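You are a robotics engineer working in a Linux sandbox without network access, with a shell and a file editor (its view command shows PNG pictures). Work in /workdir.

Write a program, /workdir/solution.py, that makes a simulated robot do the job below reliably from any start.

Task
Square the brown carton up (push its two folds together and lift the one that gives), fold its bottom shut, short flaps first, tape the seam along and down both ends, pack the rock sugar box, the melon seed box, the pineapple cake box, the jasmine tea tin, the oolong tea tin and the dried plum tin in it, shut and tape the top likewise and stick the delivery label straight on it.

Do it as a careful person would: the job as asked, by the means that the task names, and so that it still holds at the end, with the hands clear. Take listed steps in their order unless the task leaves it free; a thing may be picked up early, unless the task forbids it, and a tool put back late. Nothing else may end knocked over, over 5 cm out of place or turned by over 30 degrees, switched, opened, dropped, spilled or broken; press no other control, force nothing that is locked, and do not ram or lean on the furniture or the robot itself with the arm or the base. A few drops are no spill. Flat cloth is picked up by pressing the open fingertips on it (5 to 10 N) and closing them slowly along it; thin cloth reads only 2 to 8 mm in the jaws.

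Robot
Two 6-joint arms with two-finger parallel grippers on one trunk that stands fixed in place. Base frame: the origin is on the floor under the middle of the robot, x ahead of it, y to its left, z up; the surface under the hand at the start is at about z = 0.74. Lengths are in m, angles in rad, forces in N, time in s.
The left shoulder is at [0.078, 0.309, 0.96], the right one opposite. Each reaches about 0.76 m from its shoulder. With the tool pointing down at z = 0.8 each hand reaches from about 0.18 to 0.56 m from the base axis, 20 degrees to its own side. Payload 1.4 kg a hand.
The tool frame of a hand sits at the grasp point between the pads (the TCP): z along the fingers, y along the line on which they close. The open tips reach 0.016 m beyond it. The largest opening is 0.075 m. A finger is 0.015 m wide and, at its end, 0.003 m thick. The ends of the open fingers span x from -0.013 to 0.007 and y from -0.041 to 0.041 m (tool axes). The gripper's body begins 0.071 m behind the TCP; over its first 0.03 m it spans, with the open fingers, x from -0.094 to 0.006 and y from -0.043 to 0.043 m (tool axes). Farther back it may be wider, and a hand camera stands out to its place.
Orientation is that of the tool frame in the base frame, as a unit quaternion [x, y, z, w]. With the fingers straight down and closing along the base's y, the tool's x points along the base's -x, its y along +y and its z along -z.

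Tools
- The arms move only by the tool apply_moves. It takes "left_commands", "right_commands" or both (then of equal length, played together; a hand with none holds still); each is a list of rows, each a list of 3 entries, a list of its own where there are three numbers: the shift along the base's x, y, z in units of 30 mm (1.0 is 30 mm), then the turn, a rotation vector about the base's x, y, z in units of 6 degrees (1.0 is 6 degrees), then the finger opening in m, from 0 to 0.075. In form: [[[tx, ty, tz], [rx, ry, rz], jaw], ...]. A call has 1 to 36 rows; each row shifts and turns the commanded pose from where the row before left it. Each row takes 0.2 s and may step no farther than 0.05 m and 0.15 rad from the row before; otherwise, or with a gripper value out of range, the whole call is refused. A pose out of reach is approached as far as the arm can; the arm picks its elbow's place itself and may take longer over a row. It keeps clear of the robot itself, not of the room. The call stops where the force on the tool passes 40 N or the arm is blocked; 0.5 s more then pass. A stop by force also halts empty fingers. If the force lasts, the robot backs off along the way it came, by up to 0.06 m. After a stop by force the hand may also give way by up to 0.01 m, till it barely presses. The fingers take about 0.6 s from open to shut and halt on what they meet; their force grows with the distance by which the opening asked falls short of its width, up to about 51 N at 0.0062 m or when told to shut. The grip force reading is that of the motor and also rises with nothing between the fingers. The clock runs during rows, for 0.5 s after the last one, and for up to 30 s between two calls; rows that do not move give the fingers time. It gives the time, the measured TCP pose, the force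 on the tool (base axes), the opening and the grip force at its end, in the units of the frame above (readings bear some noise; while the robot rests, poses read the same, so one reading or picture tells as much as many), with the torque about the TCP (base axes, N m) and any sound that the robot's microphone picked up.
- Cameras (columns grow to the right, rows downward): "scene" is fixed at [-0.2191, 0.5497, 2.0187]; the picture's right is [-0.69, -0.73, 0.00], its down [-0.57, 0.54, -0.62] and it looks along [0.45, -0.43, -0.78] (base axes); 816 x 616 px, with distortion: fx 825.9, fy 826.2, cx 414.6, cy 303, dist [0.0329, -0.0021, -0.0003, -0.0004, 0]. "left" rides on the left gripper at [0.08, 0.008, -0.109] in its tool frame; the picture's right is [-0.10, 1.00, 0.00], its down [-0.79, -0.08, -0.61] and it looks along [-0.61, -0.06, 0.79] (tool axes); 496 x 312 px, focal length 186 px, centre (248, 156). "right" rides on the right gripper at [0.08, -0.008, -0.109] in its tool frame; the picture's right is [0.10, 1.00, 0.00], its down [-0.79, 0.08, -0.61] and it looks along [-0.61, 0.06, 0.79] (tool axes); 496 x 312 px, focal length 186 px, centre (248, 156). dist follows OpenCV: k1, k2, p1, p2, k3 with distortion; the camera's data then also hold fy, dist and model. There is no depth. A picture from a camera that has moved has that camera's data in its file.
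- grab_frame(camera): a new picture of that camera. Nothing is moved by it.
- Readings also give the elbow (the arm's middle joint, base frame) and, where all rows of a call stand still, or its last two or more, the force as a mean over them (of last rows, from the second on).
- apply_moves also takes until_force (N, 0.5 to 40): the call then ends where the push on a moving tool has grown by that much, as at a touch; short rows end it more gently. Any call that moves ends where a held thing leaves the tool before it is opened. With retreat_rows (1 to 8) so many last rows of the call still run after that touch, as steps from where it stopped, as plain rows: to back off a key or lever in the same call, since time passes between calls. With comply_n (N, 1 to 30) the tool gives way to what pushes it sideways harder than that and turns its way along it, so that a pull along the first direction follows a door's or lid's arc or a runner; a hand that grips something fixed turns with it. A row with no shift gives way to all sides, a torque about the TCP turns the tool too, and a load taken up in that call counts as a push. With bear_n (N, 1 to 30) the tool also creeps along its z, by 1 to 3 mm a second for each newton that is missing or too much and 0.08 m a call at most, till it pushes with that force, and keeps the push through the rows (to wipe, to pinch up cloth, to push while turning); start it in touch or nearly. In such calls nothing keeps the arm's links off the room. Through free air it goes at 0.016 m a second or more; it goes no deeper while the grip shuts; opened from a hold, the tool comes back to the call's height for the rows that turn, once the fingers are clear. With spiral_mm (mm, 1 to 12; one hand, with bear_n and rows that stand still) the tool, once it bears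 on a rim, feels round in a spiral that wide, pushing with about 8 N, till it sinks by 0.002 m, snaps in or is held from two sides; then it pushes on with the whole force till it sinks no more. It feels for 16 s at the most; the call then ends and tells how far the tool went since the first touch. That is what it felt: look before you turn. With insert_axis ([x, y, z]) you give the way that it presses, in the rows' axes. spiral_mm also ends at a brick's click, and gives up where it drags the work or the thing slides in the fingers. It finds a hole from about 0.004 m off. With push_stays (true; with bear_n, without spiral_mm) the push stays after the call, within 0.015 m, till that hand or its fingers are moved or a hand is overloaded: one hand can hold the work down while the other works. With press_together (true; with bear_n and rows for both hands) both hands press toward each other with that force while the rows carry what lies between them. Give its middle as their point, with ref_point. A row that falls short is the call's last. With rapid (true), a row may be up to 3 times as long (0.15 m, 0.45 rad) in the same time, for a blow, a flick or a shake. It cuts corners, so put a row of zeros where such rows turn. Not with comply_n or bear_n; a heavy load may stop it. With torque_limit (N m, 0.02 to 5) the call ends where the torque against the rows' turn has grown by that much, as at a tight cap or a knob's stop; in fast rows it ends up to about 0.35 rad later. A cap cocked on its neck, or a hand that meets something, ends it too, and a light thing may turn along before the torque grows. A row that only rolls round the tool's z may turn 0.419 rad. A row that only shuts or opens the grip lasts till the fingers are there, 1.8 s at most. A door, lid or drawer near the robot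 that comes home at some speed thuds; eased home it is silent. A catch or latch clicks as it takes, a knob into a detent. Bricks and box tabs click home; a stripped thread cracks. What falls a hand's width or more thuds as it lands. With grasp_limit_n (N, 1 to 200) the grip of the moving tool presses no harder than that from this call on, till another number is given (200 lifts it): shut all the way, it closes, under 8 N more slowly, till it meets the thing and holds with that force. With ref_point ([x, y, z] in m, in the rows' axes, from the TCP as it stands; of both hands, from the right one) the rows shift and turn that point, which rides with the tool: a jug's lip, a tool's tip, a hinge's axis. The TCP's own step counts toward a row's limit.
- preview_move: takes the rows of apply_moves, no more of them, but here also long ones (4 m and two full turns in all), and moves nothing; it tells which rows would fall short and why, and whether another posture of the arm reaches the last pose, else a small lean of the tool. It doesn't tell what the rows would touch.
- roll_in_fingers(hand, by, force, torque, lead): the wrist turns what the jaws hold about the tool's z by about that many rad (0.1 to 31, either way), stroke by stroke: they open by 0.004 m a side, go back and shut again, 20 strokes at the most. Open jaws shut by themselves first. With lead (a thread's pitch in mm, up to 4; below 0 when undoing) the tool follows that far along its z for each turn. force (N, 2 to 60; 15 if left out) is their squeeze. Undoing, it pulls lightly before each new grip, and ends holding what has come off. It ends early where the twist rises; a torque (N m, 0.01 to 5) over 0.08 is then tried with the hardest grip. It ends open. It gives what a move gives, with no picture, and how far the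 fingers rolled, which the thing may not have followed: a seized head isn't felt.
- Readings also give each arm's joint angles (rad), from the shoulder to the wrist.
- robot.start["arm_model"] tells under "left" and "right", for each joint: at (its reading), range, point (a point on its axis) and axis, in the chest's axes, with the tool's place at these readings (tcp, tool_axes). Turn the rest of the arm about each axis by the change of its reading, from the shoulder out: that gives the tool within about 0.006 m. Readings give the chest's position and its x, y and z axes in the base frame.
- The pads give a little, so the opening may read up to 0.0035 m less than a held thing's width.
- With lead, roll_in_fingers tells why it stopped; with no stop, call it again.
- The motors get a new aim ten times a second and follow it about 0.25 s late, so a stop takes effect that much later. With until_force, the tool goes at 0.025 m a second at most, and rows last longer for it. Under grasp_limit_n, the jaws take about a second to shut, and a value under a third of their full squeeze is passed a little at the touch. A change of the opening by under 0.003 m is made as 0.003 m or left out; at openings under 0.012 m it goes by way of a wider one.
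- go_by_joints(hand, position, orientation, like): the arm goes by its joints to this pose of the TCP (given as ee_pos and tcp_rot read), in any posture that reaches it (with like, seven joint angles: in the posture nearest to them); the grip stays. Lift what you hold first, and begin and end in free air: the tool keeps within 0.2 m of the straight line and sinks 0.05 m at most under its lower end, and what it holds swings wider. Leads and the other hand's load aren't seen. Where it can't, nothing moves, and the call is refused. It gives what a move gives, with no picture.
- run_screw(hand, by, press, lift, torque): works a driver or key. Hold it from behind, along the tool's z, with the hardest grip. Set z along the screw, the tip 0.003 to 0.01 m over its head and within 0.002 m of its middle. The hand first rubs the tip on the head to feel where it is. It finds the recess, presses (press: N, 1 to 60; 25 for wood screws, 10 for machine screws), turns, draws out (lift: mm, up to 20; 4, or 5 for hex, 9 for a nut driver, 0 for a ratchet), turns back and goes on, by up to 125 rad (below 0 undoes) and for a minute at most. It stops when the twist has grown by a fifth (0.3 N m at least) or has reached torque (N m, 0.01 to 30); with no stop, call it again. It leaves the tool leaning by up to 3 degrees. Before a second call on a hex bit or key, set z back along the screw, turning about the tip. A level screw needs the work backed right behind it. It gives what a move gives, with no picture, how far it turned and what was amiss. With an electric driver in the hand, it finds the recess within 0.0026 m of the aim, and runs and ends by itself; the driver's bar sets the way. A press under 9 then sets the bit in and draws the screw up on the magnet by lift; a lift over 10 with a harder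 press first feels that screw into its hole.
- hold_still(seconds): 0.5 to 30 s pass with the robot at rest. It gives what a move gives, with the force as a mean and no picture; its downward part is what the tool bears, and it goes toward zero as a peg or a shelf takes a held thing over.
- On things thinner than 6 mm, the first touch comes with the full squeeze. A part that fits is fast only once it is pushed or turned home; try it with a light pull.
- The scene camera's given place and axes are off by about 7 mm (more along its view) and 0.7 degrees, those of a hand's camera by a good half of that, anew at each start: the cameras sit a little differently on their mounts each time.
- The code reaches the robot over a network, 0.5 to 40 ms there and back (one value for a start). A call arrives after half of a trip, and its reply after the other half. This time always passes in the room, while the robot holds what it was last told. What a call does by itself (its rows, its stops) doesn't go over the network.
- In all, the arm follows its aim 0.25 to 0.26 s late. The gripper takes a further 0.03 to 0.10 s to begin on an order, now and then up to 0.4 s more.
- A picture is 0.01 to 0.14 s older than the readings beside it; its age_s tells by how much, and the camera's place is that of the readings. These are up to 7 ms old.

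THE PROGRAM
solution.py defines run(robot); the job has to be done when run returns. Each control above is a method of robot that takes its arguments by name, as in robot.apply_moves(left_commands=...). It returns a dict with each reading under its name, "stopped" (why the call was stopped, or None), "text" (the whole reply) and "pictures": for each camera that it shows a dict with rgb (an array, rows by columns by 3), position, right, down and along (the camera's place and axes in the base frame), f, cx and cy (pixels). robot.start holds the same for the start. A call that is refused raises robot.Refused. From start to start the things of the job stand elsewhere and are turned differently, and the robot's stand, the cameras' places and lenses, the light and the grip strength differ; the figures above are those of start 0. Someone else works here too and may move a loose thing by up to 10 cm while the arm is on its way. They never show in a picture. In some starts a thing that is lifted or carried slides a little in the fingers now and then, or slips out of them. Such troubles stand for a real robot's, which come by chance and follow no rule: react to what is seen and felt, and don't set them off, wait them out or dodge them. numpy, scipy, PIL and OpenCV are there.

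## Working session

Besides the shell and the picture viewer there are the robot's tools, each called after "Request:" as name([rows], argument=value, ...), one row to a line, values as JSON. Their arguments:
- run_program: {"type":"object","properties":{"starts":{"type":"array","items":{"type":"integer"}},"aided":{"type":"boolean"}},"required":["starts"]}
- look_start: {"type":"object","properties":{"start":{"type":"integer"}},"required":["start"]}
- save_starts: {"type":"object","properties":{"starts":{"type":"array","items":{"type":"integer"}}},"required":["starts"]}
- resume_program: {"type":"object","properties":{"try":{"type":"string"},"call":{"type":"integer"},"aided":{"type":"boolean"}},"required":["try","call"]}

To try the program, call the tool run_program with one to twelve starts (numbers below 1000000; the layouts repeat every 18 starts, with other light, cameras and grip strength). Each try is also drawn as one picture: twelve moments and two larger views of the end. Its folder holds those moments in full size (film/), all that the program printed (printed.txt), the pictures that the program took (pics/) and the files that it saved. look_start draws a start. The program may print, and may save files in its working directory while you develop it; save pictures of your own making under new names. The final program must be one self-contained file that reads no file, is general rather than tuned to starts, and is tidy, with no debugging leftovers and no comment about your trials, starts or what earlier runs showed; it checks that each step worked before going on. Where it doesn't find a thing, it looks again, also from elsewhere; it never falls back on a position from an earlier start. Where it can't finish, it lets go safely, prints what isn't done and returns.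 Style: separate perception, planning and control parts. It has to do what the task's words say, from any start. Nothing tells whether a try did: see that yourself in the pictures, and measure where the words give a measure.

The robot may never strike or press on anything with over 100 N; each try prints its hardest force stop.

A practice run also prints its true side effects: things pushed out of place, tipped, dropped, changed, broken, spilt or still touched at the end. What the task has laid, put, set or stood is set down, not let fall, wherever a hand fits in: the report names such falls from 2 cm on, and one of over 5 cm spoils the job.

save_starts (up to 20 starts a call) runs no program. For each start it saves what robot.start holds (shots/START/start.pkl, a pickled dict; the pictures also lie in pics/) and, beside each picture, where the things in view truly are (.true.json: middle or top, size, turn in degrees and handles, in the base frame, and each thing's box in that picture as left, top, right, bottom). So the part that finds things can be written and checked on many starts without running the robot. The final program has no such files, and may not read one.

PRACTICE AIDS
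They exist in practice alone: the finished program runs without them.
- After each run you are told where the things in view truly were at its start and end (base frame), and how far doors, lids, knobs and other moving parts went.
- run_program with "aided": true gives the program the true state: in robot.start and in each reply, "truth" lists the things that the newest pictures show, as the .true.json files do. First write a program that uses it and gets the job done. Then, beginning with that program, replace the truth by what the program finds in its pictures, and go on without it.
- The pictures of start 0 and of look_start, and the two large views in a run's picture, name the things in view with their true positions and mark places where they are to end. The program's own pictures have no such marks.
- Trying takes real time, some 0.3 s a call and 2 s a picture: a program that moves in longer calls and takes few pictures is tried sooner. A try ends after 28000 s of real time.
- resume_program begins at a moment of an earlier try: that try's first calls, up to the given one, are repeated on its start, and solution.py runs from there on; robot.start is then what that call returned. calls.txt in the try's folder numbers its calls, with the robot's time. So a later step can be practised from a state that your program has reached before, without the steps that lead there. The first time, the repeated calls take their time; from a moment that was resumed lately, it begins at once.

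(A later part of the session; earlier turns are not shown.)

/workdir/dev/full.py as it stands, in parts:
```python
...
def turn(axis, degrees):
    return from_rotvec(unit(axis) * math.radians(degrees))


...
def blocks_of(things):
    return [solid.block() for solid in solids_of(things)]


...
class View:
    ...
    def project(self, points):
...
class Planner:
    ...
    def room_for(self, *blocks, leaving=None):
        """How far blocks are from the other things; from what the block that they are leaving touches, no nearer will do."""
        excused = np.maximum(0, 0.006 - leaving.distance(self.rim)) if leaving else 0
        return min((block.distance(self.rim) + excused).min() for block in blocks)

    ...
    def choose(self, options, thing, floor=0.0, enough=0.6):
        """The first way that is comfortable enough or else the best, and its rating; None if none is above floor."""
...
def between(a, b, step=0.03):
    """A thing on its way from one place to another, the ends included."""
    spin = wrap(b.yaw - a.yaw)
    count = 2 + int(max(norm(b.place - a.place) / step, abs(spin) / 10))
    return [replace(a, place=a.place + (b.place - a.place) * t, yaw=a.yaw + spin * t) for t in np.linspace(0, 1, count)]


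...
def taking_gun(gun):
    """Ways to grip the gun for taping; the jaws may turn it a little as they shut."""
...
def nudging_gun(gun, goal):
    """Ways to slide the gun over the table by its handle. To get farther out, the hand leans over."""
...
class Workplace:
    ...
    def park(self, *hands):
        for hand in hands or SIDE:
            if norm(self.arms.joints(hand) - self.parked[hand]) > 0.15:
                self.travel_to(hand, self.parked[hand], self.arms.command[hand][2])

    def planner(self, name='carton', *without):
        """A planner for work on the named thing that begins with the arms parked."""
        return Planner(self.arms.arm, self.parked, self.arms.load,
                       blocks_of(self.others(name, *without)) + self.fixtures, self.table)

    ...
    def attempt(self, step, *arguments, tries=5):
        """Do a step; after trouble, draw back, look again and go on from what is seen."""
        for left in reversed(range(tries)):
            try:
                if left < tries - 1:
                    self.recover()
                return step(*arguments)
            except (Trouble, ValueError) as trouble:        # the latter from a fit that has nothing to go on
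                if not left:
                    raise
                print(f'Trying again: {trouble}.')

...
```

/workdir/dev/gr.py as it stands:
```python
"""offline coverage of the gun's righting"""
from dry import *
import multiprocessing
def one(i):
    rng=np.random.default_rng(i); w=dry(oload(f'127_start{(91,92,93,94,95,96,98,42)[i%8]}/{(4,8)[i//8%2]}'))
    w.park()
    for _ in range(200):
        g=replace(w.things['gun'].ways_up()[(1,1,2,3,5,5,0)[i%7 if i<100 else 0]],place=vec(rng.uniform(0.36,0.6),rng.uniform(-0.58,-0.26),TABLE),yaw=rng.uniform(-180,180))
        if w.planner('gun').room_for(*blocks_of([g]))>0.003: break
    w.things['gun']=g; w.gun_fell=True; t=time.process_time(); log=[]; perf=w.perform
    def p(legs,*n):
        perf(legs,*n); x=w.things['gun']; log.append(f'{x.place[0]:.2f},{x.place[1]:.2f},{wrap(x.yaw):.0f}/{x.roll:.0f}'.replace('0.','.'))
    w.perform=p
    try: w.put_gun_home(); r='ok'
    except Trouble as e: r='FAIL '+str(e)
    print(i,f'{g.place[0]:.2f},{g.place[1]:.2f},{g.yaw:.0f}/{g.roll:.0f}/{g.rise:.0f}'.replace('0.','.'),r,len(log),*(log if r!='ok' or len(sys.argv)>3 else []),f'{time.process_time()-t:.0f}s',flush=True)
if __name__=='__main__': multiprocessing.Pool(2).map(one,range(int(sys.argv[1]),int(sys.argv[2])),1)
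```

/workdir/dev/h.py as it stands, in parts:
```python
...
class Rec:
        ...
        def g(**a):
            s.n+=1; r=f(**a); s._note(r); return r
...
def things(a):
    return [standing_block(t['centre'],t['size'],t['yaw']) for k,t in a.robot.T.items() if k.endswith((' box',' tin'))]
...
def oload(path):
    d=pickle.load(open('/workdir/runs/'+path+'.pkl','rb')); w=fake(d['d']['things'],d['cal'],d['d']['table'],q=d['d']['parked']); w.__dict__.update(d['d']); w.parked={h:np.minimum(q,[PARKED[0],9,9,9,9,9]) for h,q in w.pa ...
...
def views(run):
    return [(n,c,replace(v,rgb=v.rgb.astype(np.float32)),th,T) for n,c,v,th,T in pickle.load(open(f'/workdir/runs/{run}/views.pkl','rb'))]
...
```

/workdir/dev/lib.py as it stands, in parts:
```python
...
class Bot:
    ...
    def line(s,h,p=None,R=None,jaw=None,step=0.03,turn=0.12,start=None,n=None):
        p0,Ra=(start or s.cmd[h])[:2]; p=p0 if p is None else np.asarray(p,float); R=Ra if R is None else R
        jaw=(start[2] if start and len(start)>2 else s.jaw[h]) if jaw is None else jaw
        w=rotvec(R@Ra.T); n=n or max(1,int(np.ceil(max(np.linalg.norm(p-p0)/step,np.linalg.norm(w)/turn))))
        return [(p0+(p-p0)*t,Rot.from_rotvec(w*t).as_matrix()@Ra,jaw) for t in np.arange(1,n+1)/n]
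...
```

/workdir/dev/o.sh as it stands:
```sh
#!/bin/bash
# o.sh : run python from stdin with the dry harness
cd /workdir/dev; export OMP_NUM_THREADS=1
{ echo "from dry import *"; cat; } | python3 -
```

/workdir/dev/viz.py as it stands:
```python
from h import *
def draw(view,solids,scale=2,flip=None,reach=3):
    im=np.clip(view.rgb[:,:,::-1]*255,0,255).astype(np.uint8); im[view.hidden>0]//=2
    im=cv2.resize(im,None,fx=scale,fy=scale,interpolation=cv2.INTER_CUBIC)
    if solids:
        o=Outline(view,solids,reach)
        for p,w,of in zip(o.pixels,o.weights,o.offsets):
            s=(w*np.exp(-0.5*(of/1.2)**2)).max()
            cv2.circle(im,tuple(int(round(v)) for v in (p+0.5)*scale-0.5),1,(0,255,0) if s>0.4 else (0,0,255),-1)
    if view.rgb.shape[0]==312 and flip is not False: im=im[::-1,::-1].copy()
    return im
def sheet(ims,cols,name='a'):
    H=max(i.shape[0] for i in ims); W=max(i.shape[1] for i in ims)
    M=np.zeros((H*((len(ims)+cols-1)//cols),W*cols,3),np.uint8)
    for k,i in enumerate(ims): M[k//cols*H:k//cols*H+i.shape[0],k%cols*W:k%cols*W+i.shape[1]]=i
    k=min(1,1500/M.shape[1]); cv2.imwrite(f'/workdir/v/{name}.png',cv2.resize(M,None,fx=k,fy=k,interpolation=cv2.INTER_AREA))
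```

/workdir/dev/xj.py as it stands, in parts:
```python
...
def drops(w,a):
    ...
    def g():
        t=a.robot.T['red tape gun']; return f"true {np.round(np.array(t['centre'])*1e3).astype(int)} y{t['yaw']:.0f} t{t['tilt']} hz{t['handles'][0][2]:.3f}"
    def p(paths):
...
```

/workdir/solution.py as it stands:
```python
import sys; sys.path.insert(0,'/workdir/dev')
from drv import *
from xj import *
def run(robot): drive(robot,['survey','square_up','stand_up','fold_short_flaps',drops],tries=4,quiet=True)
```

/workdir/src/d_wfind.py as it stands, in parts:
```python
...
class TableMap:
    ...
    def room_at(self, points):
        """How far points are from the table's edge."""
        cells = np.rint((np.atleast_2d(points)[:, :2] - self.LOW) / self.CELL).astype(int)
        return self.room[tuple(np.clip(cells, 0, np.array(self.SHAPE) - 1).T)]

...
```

```bash
cd /workdir; for s in 101 102 103 104 105 106 107 108; do echo == $s; grep -E "^G|Trying|at leg" runs/128_start$s/log.txt | grep -v "drop:" | sed -E 's/ B( -?[0-9]+){4} T( -?[0-9]+){4}//; s/Trying again: //; s/  +/ /g' | awk '!seen[substr($0,1,40)]++' | cut -c1-150; done; python3 -c "
import cv2,numpy as np,glob
ims=[cv2.imread(sorted(glob.glob(f'runs/128_start{s}/film/*'))[-1])[20:340,90:590] for s in (102,103,104,105,106,108)]
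cv2.imwrite('v/a.png',np.vstack([np.hstack(ims[:3]),np.hstack(ims[3:])]))"
```

```text
== 101
G dropped at 42 of 43 call 263
 at leg 0 of 18 [ 368 -209 866] y-45 t90 sh90 [ -74. -198. -206.] 0.0
dropped.
G saw [ 537 -489 769] y72 roll 0 rise 0 | true [ 540 -492 769] y72 t0 hz0.769 call 275
G dropped at 31 of 42 call 305
 at leg 0 of 18 [ 365 -206 866] y-46 t90 sh90 [ 11. -126. -109.] 0.0217
G dropped at 30 of 32 call 310
 at leg 0 of 3 [ 365 -206 866] y-46 t90 sh90 [36. 4. 22.] 0.0
G saw [ 503 -510 769] y28 roll 0 rise 0 | true [ 506 -514 769] y28 t0 hz0.769 call 323
== 102
G dropped at 36 of 49 call 262
 at leg 0 of 18 [ 384 -186 866] y-45 t90 sh90 [-48. -86. 94.] 0.0
dropped.
G saw [ 644 -399 791] y161 roll -92 rise 19 | true [ 646 -399 792] y161 t90 hz0.779 call 274
G saw [ 643 -399 791] y161 roll -91 rise 19 | true [ 646 -399 792] y161 t90 hz0.779 call 282
no way to move the tape gun.
G saw [ 643 -398 791] y161 roll -92 rise 19 | true [ 646 -399 792] y161 t90 hz0.779 call 294
G saw [ 643 -398 791] y161 roll -91 rise 18 | true [ 646 -399 792] y161 t90 hz0.779 call 318
== 103
G dropped at 23 of 43 call 284
 at leg 0 of 18 [ 387 -189 866] y-45 t90 sh90 [ -27. -204. -162.] 0.0
dropped.
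G saw [ 604 -462 769] y113 roll 0 rise 0 | true [ 609 -463 769] y113 t0 hz0.769 call 295
G saw [ 604 -461 769] y113 roll 0 rise 0 | true [ 609 -463 769] y113 t0 hz0.769 call 302
G dropped at 42 of 43 call 372
the gun is not to be seen.
G saw [414 -32 841] y-130 roll -78 rise -47 | true [ 586 -495 767] y126 t176 hz0.761 call 548
== 104
G dropped at 41 of 44 call 293
 at leg 0 of 18 [ 337 -174 866] y-42 t90 sh90 [ 13. -43. -23.] 0.0
dropped.
the gun is not to be seen.
== 105
G dropped at 40 of 41 call 306
 at leg 0 of 18 [ 313 -143 866] y-50 t90 sh91 [11. -7. 13.] 0.0
dropped.
the gun is not to be seen.
== 106
G dropped at 24 of 45 call 338
 at leg 0 of 18 [ 392 -190 866] y-40 t90 sh90 [ -44. -255. -204.] 0.0
dropped.
G saw [ 590 -495 769] y87 roll 0 rise 0 | true [ 596 -492 769] y87 t0 hz0.769 call 350
G dropped at 42 of 45 call 393
 at leg 0 of 18 [ 389 -188 866] y-41 t90 sh90 [ 18. -48. -0.] 0.0
the gun is not to be seen.
== 107
G dropped at 38 of 41 call 302
 at leg 0 of 18 [ 382 -193 866] y-46 t90 sh90 [ 2. -127. -97.] 0.0
dropped.
G saw [ 589 -390 769] y153 roll 0 rise 0 | true [ 590 -392 769] y153 t0 hz0.769 call 313
G saw [ 588 -390 769] y153 roll 0 rise 0 | true [ 590 -392 769] y153 t0 hz0.769 call 320
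G dropped at 30 of 41 call 403
 at leg 0 of 18 [ 381 -190 866] y-47 t90 sh90 [ -7. -154. -116.] 0.0217
G dropped at 17 of 31 call 407
 at leg 0 of 3 [ 381 -190 866] y-47 t90 sh90 [157. 36. 57.] 0.0
G saw [ 588 -369 769] y70 roll 0 rise 0 | true [ 591 -374 769] y70 t0 hz0.769 call 419
== 108
 at leg 8 of 13 [ 313 -137 866] y-87 t90 sh102 [ 16. -32. 31.] 0.0
the right hand is not where it should be.
no way to take the tape gun.
```

View /workdir/v/a.png

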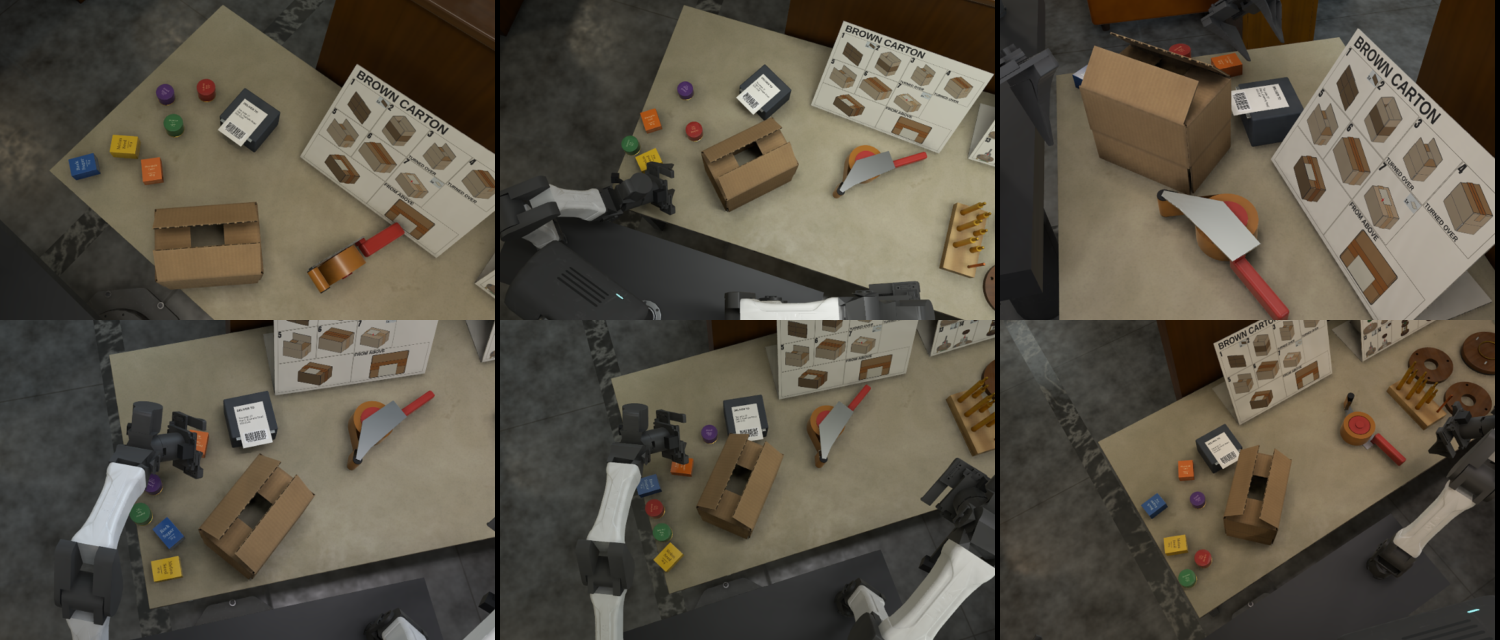

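```bash
cd /workdir && grep -n "class TableMap" -A52 src/d_wfind.py | tail -36; dev/o.sh <<'E'
w=dry(oload('128_start108/trouble')); w.park(); g=w.things['gun']; print(g)
for b in w.fixtures: print(b.middle,b.half)
P=w.planner('gun'); print(P.room_for(*blocks_of([g])),P.table.room_at(g.place))
n=0
for spin in range(0,91,15):
    p=replace(g,yaw=g.yaw+spin,place=g.place+vec(0,0.06,0)); print(spin,round(P.choose(taking_gun(p),p,-2)[1],2),round(P.choose(nudging_gun(g,p),g,-2)[1],2),round(P.room_for(*blocks_of(between(g,p))),3))
from viz import *
ims=[]
for r,T in (('128_start104',None),):
  for n,cam,v,th,T in list(views(r))[-9:]:
    t=T['red tape gun']; print(n,cam,t['centre'],t['yaw'],t['tilt'],t['handles'])
    R=turn(Z,t['yaw'])@turn(X,180); c=vec(*t['centre'])
    u,vv=np.meshgrid(np.arange(-0.17,0.17,0.001),np.arange(-0.08,0.08,0.001))
    Pn=c+np.column_stack([u.ravel(),vv.ravel(),np.full(u.size,-0.029)])@R.T
    px=v.project(Pn).astype(np.float32).reshape(*u.shape,2); im=cv2.remap(v.rgb,px[...,0],px[...,1],cv2.INTER_CUBIC)
    im=cv2.resize(np.clip(im[:,:,::-1]*255,0,255).astype(np.uint8),None,fx=2,fy=2)
    for k in range(-16,17,2): cv2.line(im,(int((k+17)*20),0),(int((k+17)*20),320 if k==0 else 10),(0,255,255))
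    for k in range(-8,9,2): cv2.line(im,(0,(k+8)*20),(680 if k==0 else 10,(k+8)*20),(0,255,255))
    ims.append(im)
cv2.imwrite('/workdir/v/a.png',np.vstack([np.hstack(ims[i:i+2]) for i in (1,4)]))
E
```

```text
230-        under = np.min([block.distance(spots) for block in blocks_of(things)], axis=0) < 0.025
231-        bare = ((votes > 0.45 * seen) | under).reshape(self.SHAPE).astype(np.uint8)
232-        bare = cv2.morphologyEx(bare, cv2.MORPH_OPEN, np.ones((4, 4), np.uint8))
233-        parts = cv2.connectedComponents(bare, connectivity=4)[1]
234-        top = parts == np.bincount(parts[under.reshape(self.SHAPE) & (parts > 0)]).argmax()
235-        self.top = cv2.fillConvexPoly(np.zeros_like(bare), cv2.convexHull(cv2.findNonZero(top.astype(np.uint8))), 1)
236-        taken = (seen.reshape(self.SHAPE) > 0) & (bare == 0) & (np.maximum.accumulate(
237-            cv2.erode(self.top, np.ones((7, 7), np.uint8)), axis=0) > 0)
238-        self.taken = cv2.morphologyEx(taken.astype(np.uint8), cv2.MORPH_OPEN, np.ones((4, 4), np.uint8))
239-        self.room = cv2.distanceTransform(self.top, cv2.DIST_L2, 3) * self.CELL
240-
241-    def room_at(self, points):
242-        """How far points are from the table's edge."""
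243-        cells = np.rint((np.atleast_2d(points)[:, :2] - self.LOW) / self.CELL).astype(int)
244-        return self.room[tuple(np.clip(cells, 0, np.array(self.SHAPE) - 1).T)]
245-
246-    def blocks(self, strip=6):
247-        """The unknown things, each reaching from its front to the far side: tools beside the work, boards behind it."""
248-        blocks = []
249-        for first in range(0, self.SHAPE[1] - strip, strip):
250-            rows = np.flatnonzero(self.taken[:, first:first + strip].sum(axis=1) >= strip / 2)
251-            if len(rows):
252-                front = self.LOW + self.CELL * vec(rows[0], first + strip / 2 - 0.5)
253-                is_beside = self.top[:rows[0]].any(axis=1).sum() * self.CELL < 0.38
254-                blocks.append(standing_block(front + vec(0.3, 0), (0.6, strip * self.CELL, 0.15 if is_beside else 0.3)))
255-        return blocks
256-
257-
258-# ======================================================================================
259-# Perception: calibration
260-# ======================================================================================
261-
262-TOUCH_GIVE = 0.0022     # how far arm and fingertips give, unread, when they bear on the table
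263-
264-
265-@dataclass
Gun(place=array([ 0.433, -0.601,  0.74 ]), yaw=np.float64(5.596297170068097), roll=0.0, rise=0.0)
[ 1.02  -0.925  0.89 ] [0.3  0.03 0.15]
[ 0.85  -0.865  0.815] [0.3   0.03  0.075]
[ 0.79  -0.805  0.815] [0.3   0.03  0.075]
[ 1.17  -0.745  0.89 ] [0.3  0.03 0.15]
[ 0.62  -0.685  0.815] [0.3   0.03  0.075]
[ 0.62  -0.625  0.815] [0.3   0.03  0.075]
[ 1.04  -0.565  0.89 ] [0.3  0.03 0.15]
[ 1.04  -0.505  0.89 ] [0.3  0.03 0.15]
[ 1.05  -0.445  0.89 ] [0.3  0.03 0.15]
[ 1.05  -0.385  0.89 ] [0.3  0.03 0.15]
[ 1.05  -0.325  0.89 ] [0.3  0.03 0.15]
[ 1.05  -0.265  0.89 ] [0.3  0.03 0.15]
0.0030449396396554917 [0.191]
0 -1.4 -0.04 -0.005
15 -2 -0.04 -0.003
30 -2 -1.05 0.0
45 -2 -1.8 -0.007
60 -2 -2 -0.008
75 -2 -2 -0.008
90 -2 -2 -0.007
541 scene [0.469, -0.393, 0.767] 113.0 176 [[0.489, -0.486, 0.761]]
544 right [0.469, -0.393, 0.767] 113.0 176 [[0.489, -0.486, 0.761]]
545 scene [0.469, -0.393, 0.767] 113.0 176 [[0.489, -0.486, 0.761]]
547 scene [0.469, -0.393, 0.767] 113.0 176 [[0.489, -0.486, 0.761]]
549 left [0.469, -0.393, 0.767] 113.0 176 [[0.489, -0.486, 0.761]]
551 scene [0.469, -0.393, 0.767] 113.0 176 [[0.489, -0.486, 0.761]]
553 right [0.469, -0.393, 0.767] 113.0 176 [[0.489, -0.486, 0.761]]
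555 scene [0.469, -0.393, 0.767] 113.0 176 [[0.489, -0.486, 0.761]]
557 left [0.469, -0.393, 0.767] 113.0 176 [[0.489, -0.486, 0.761]]
```

View /workdir/v/a.png

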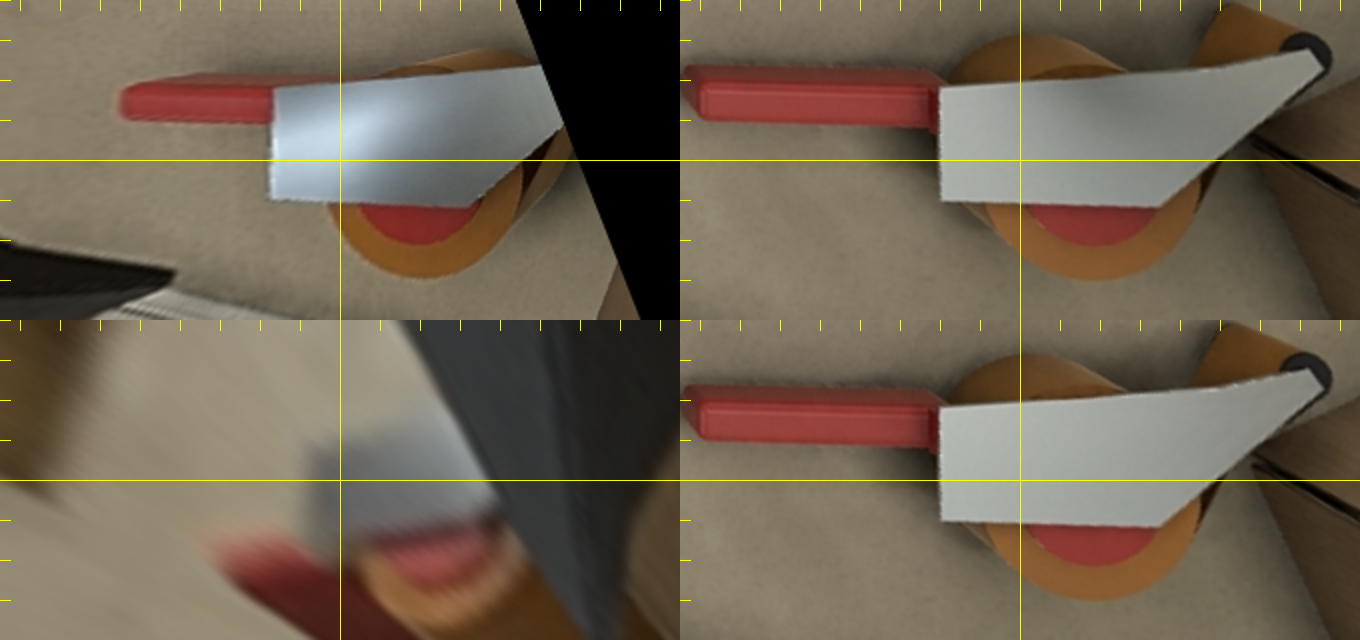

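```bash
cd /workdir && wc -l src/*.py && cat dev/build.py && cat dev/go.sh
```

```text
   125 src/a_geometry.py
   209 src/b_arm.py
   295 src/c_things.py
   294 src/d_vision.py
   361 src/d_wfind.py
   231 src/e_travel.py
   160 src/f0_plan.py
   227 src/f1_carton.py
   104 src/f2_flaps.py
   259 src/f3_tape.py
   163 src/f5_goods.py
    68 src/f6_label.py
   231 src/g_control.py
   269 src/h_work.py
    91 src/h_work2.py
   174 src/i_setup.py
    35 src/j_pack.py
   101 src/k_job.py
  3397 total
import glob,sys
s=''.join(open(f).read() for f in sorted(glob.glob('/workdir/src/*.py'))).rstrip()+'\n'
open('/workdir/dev/full.py','w').write(s)
if 'final' in sys.argv: open('/workdir/solution.py','w').write(s)
#!/bin/bash
# go.sh "python args of drive"  -> writes solution.py
cd /workdir; python3 dev/build.py
cat > solution.py <<F
import sys; sys.path.insert(0,'/workdir/dev')
from drv import *
$2
def run(robot): drive(robot,$1)
F
python3 -c "import solution"
```

```bash
cd /workdir && cat src/c_things.py
```

```text
# ======================================================================================
# Models: the things
# ======================================================================================

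class Prism:
    """A convex prism about the origin, from its outline (anticlockwise) and its height along z."""

    def __init__(self, outline, height):
        n = len(outline)
        self.corners = np.array([[*p, z] for z in (-height / 2, height / 2) for p in outline])
        along = np.roll(outline, -1, axis=0) - np.asarray(outline)
        self.normals = np.array([unit(vec(d[1], -d[0], 0)) for d in along] + [-Z, Z])
        self.offsets = (self.corners @ self.normals.T).max(axis=0)
        # each edge: its two corners and its two faces
        self.edges = np.array([edge for i in range(n) for edge in (
            (i, (i + 1) % n, i, n), (n + i, n + (i + 1) % n, i, n + 1), (i, n + i, i, (i - 1) % n))])


@functools.cache
def cuboid(x, y, z):
    return Prism([(-x / 2, -y / 2), (x / 2, -y / 2), (x / 2, y / 2), (-x / 2, y / 2)], z)


@functools.cache
def cylinder(diameter, height):
    return Prism([0.503 * diameter * heading(a)[:2] for a in range(0, 360, 15)], height)


@dataclass
class Solid:
    """A prism in its place. One without a colour is not looked for, it only hides others."""
    shape: Prism
    middle: np.ndarray
    axes: np.ndarray
    colour: str = None

    def block(self):
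        return Block(self.middle, self.shape.corners.max(axis=0), self.axes, len(self.shape.corners) > 8)

    def moved(self, R, p):
        return replace(self, middle=p + R @ self.middle, axes=R @ self.axes)

    def reach_of_rays(self, origin, directions):
        """How far each ray goes before it enters; infinite where it misses."""
        normals = self.shape.normals @ self.axes.T
        rate = directions @ normals.T
        crossing = (self.shape.offsets - normals @ (origin - self.middle)) / np.where(rate == 0, 1e-12, rate)
        enter = np.where(rate < 0, crossing, -np.inf).max(axis=1)
        leave = np.where(rate >= 0, crossing, np.inf).min(axis=1)
        return np.where((enter < leave) & (enter > 0), enter, np.inf)


def solids_of(things):
    return [solid for thing in things for solid in thing.solids()]


def blocks_of(things):
    return [solid.block() for solid in solids_of(things)]


@dataclass
class Good:
    """One of the goods: place is under its middle, and its first size lies along yaw."""
    name: str
    colour: str
    size: tuple
    is_round: bool
    place: np.ndarray = None
    yaw: float = 0.0
    rolls: bool = False     # a tin on its side, which is handled like a box

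    def middle(self):
        return self.place + self.size[2] / 2 * Z

    def ways_up(self):
        if self.is_round or self.rolls:
            height, diameter, _ = sorted(self.size)
            return [replace(self, size=(diameter, diameter, height), is_round=True, rolls=False),
                    replace(self, size=(height, diameter, diameter), is_round=False, rolls=True)]
        a, b, c = sorted(self.size)
        return [replace(self, size=size) for size in ((b, c, a), (a, c, b), (a, b, c))]

    def top_spots(self, share=0.7):
        """Points spread over the middle of its top."""
        spots = np.array(list(itertools.product(*[np.linspace(-share / 2, share / 2, 5)] * 2, [1]))) * self.size
        return self.place + spots @ turn(Z, self.yaw).T

    def solids(self):
        if self.rolls:
            return [Solid(cylinder(self.size[1], self.size[0]), self.middle(), turn(Z, self.yaw) @ turn(Y, 90), self.colour)]
        shape = cylinder(*self.size[1:]) if self.is_round else cuboid(*self.size)
        return [Solid(shape, self.middle(), turn(Z, self.yaw), self.colour)]


GOODS = [Good('rock sugar box', 'blue', (0.048, 0.066, 0.036), False),
         Good('melon seed box', 'yellow', (0.05, 0.068, 0.038), False),
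         Good('pineapple cake box', 'orange', (0.05, 0.062, 0.03), False),
         Good('jasmine tea tin', 'green', (0.052, 0.052, 0.04), True),
         Good('oolong tea tin', 'red', (0.052, 0.052, 0.04), True),
         Good('dried plum tin', 'purple', (0.05, 0.05, 0.034), True)]

HALF_LENGTH, HALF_WIDTH = 0.1115, 0.0763    # from the middle of the carton to the middles of its walls
BOARD, FLAP = 0.0035, 0.075
LONG_HINGE, SHORT_HINGE = 0.051, 0.047      # from the middle of the walls' height
NEAR, FAR = 'near', 'far'
SHORT_FLAPS, LONG_FLAPS = (LEFT, RIGHT), (NEAR, FAR)
UNFOLDED, SHUT = (dict.fromkeys(SHORT_FLAPS + LONG_FLAPS, angle) for angle in (0.0, 90.0))


@dataclass
class Carton:
    """The carton, with its length along yaw (to the robot's right) and place under its middle.

    The flaps are those of the end that is worked on: it is up, or toward the robot where the carton
    lies. The other end is taped shut or has its flaps straight. Shear is 90 where it is square.
    """
    place: np.ndarray
    yaw: float
    lying: bool = False
    taped: bool = False
    shear: float = 90.0
    flaps: dict = field(default_factory=UNFOLDED.copy)

    @property
    def along(self):
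        return heading(self.yaw)

    @property
    def across(self):
        return heading(self.yaw + 90)

    def point(self, along=0.0, across=0.0, up=0.0):
        return self.place + along * self.along + across * self.across + up * Z

    def axes(self):
        """Its length, its width and the way to the end that is worked on."""
        return np.column_stack([self.along, Z, -self.across] if self.lying else [self.along, self.across, Z])

    def middle(self):
        if self.lying:
            return self.point(up=HALF_WIDTH * sin(self.shear) + BOARD / 2)
        return self.point(up=LONG_HINGE + (BOARD / 2 if self.taped else FLAP))

    def is_shut(self):
        return bool(min(self.flaps.values()) > 72)

    def balance(self):
        """The centre of mass of the empty carton."""
        return self.middle() + 0.014 * (self.taped - self.is_shut()) * self.axes()[:, 2]

    def top(self):
        """The middle of the seam once the upper flaps are shut."""
        return self.middle() + (LONG_HINGE + BOARD / 2) * Z

    def tape_spots(self):
        """For the top and for each end: points that the tape has to cover, and the way that they face."""
        parts = [(self.top() + np.linspace(-0.1, 0.1, 9)[:, None] * self.along, Z)]
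        for out in (self.along, -self.along):
            parts.append((self.top() + (HALF_LENGTH + BOARD / 2) * out - np.linspace(0.012, 0.04, 5)[:, None] * Z, out))
        return parts

    def wall(self, side):
        """The middle of a wall, the way along it and the way inward."""
        length, width, end = self.axes().T
        slant = cos(self.shear) * length + sin(self.shear) * width
        offset, way = {NEAR: (-HALF_WIDTH * slant, length), FAR: (HALF_WIDTH * slant, -length),
                       LEFT: (-HALF_LENGTH * length, -slant), RIGHT: (HALF_LENGTH * length, slant)}[side]
        return self.middle() + offset, way, np.cross(end, way)

    def hinge(self, side):
        """The middle of a flap's crease, the way along it and the way inward."""
        middle, way, inward = self.wall(side)
        return middle + (LONG_HINGE if side in LONG_FLAPS else SHORT_HINGE) * self.axes()[:, 2], way, inward

    def hull(self):
        upper = FLAP * cos(min(90, *self.flaps.values()))
        lower = 0 if self.taped else FLAP
        half = vec(HALF_LENGTH + HALF_WIDTH * abs(cos(self.shear)), HALF_WIDTH, LONG_HINGE + (upper + lower) / 2)
        return Block(self.middle() + (upper - lower) / 2 * self.axes()[:, 2], half + BOARD / 2, self.axes())

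    def flattened(self):
        """The lying carton pressed flat about its left fold."""
        return FlatCarton(self.point(FlatCarton.size[0] / 2 - HALF_LENGTH - HALF_WIDTH * cos(self.shear)), self.yaw)

    def with_flaps(self, **angles):
        return replace(self, flaps={**self.flaps, **angles})

    def solids(self):
        end, solids = self.axes()[:, 2], []
        for side, angle in self.flaps.items():
            middle, way, inward = self.wall(side)
            half, hinge = (HALF_LENGTH, LONG_HINGE) if side in LONG_FLAPS else (HALF_WIDTH, SHORT_HINGE)
            solids.append(Solid(cuboid(2 * half + BOARD, 2 * hinge, BOARD), middle,
                                np.column_stack([way, end, -inward]), 'brown'))
            for sign, fold in ((1, angle), (-1, 90 * self.taped)):
                out = sign * cos(fold) * end + sin(fold) * inward
                solids.append(Solid(cuboid(2 * half - BOARD, FLAP, BOARD), middle + sign * hinge * end + FLAP / 2 * out,
                                    np.column_stack([way, out, np.cross(way, out)]), 'brown'))
        return solids


@dataclass
class FlatCarton:
    """The carton as it comes, with its two outer folds along yaw from its middle."""
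    place: np.ndarray
    yaw: float
    size = (0.37, 2 * (LONG_HINGE + FLAP), 0.01)
    lying, shear = True, 0.0

    def flattened(self):
        return self

    def fold(self, side):
        return self.place - SIDE[side] * self.size[0] / 2 * heading(self.yaw)

    def hull(self):
        return standing_block(self.place, self.size, self.yaw)

    def opened(self, shear):
        """The carton opened up about its left fold."""
        place = self.fold(LEFT) + (HALF_LENGTH + HALF_WIDTH * cos(shear)) * heading(self.yaw)
        return Carton(place, self.yaw, lying=True, shear=shear)

    def solids(self):
        return [Solid(cuboid(*self.size), self.place + self.size[2] / 2 * Z, turn(Z, self.yaw), 'brown')]


LABEL_SIZE = (0.114, 0.076, 0.0004)
LABEL_LEVEL = TABLE + 0.075


def label_on(carton, half):
    """The label as it is to lie on one half of the shut carton."""
    return Good('label', 'white', LABEL_SIZE, False, carton.top() + half * 0.031 * carton.across, carton.yaw)


@dataclass
class Feeder:
    """The label feeder; place is under the label's middle, and yaw points away from its free end."""
    place: np.ndarray
    yaw: float
    loaded: bool = True

    def label(self):
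        return Good('label', 'white', LABEL_SIZE, False, at_height(self.place, LABEL_LEVEL), self.yaw)

    def ways_up(self):
        return [self]

    def free_end(self):
        return at_height(self.place, LABEL_LEVEL) - LABEL_SIZE[0] / 2 * heading(self.yaw)

    def solids(self):
        R = turn(Z, self.yaw)
        body = Solid(cuboid(0.108, 0.119, 0.074), self.place + R @ vec(0.03, 0, 0.037), R, 'dark')
        return [body] + self.label().solids() * self.loaded


GUN_LEVEL = 0.029                           # half its thickness
GUN_ROLL, GUN_ROLLER = vec(0.0375, 0.0085, 0), vec(0.1425, -0.0515, 0)
GUN_HANDLE = vec(-0.087, -0.0185, 0)
GUN_PARTS = [Solid(shape, middle, np.eye(3), colour) for shape, middle, colour in (
    (cylinder(0.108, 0.05), GUN_ROLL, 'brown'), (cylinder(0.076, 0.002), GUN_ROLL + 0.025 * Z, 'red'),
    (cuboid(0.128, 0.022, 0.031), GUN_HANDLE, 'red'), (cylinder(0.022, 0.052), GUN_ROLLER, 'dark'),
    (cuboid(0.06, 0.04, 0.058), vec(0.11, -0.03, 0), None))]
GUN_CORNERS = np.vstack([part.middle + part.shape.corners for part in GUN_PARTS])


@dataclass
class Gun:
    """The tape gun, with its head toward yaw. It belongs on its plate; a fall may leave it rolled, with its head risen."""
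    place: np.ndarray
    yaw: float
    roll: float = 0.0
    rise: float = 0.0

    def pose(self):
        R = turn(Z, self.yaw) @ turn(Y, -self.rise) @ turn(X, self.roll)
        return self.place - (GUN_CORNERS @ R[2]).min() * Z, R

    def on_edge(self):
        return bool(self.roll % 180)

    def handle(self, along):
        p, R = self.pose()
        return p + R @ vec(along, GUN_HANDLE[1], 0)

    def ways_up(self):
        return [replace(self, roll=roll, rise=rise) for roll, rise in ((0, 0), (180, 0), (90, 6), (-90, 21), (-90, -15), (-90, -50))]

    def solids(self):
        p, R = self.pose()
        return [part.moved(R, p) for part in GUN_PARTS]
```

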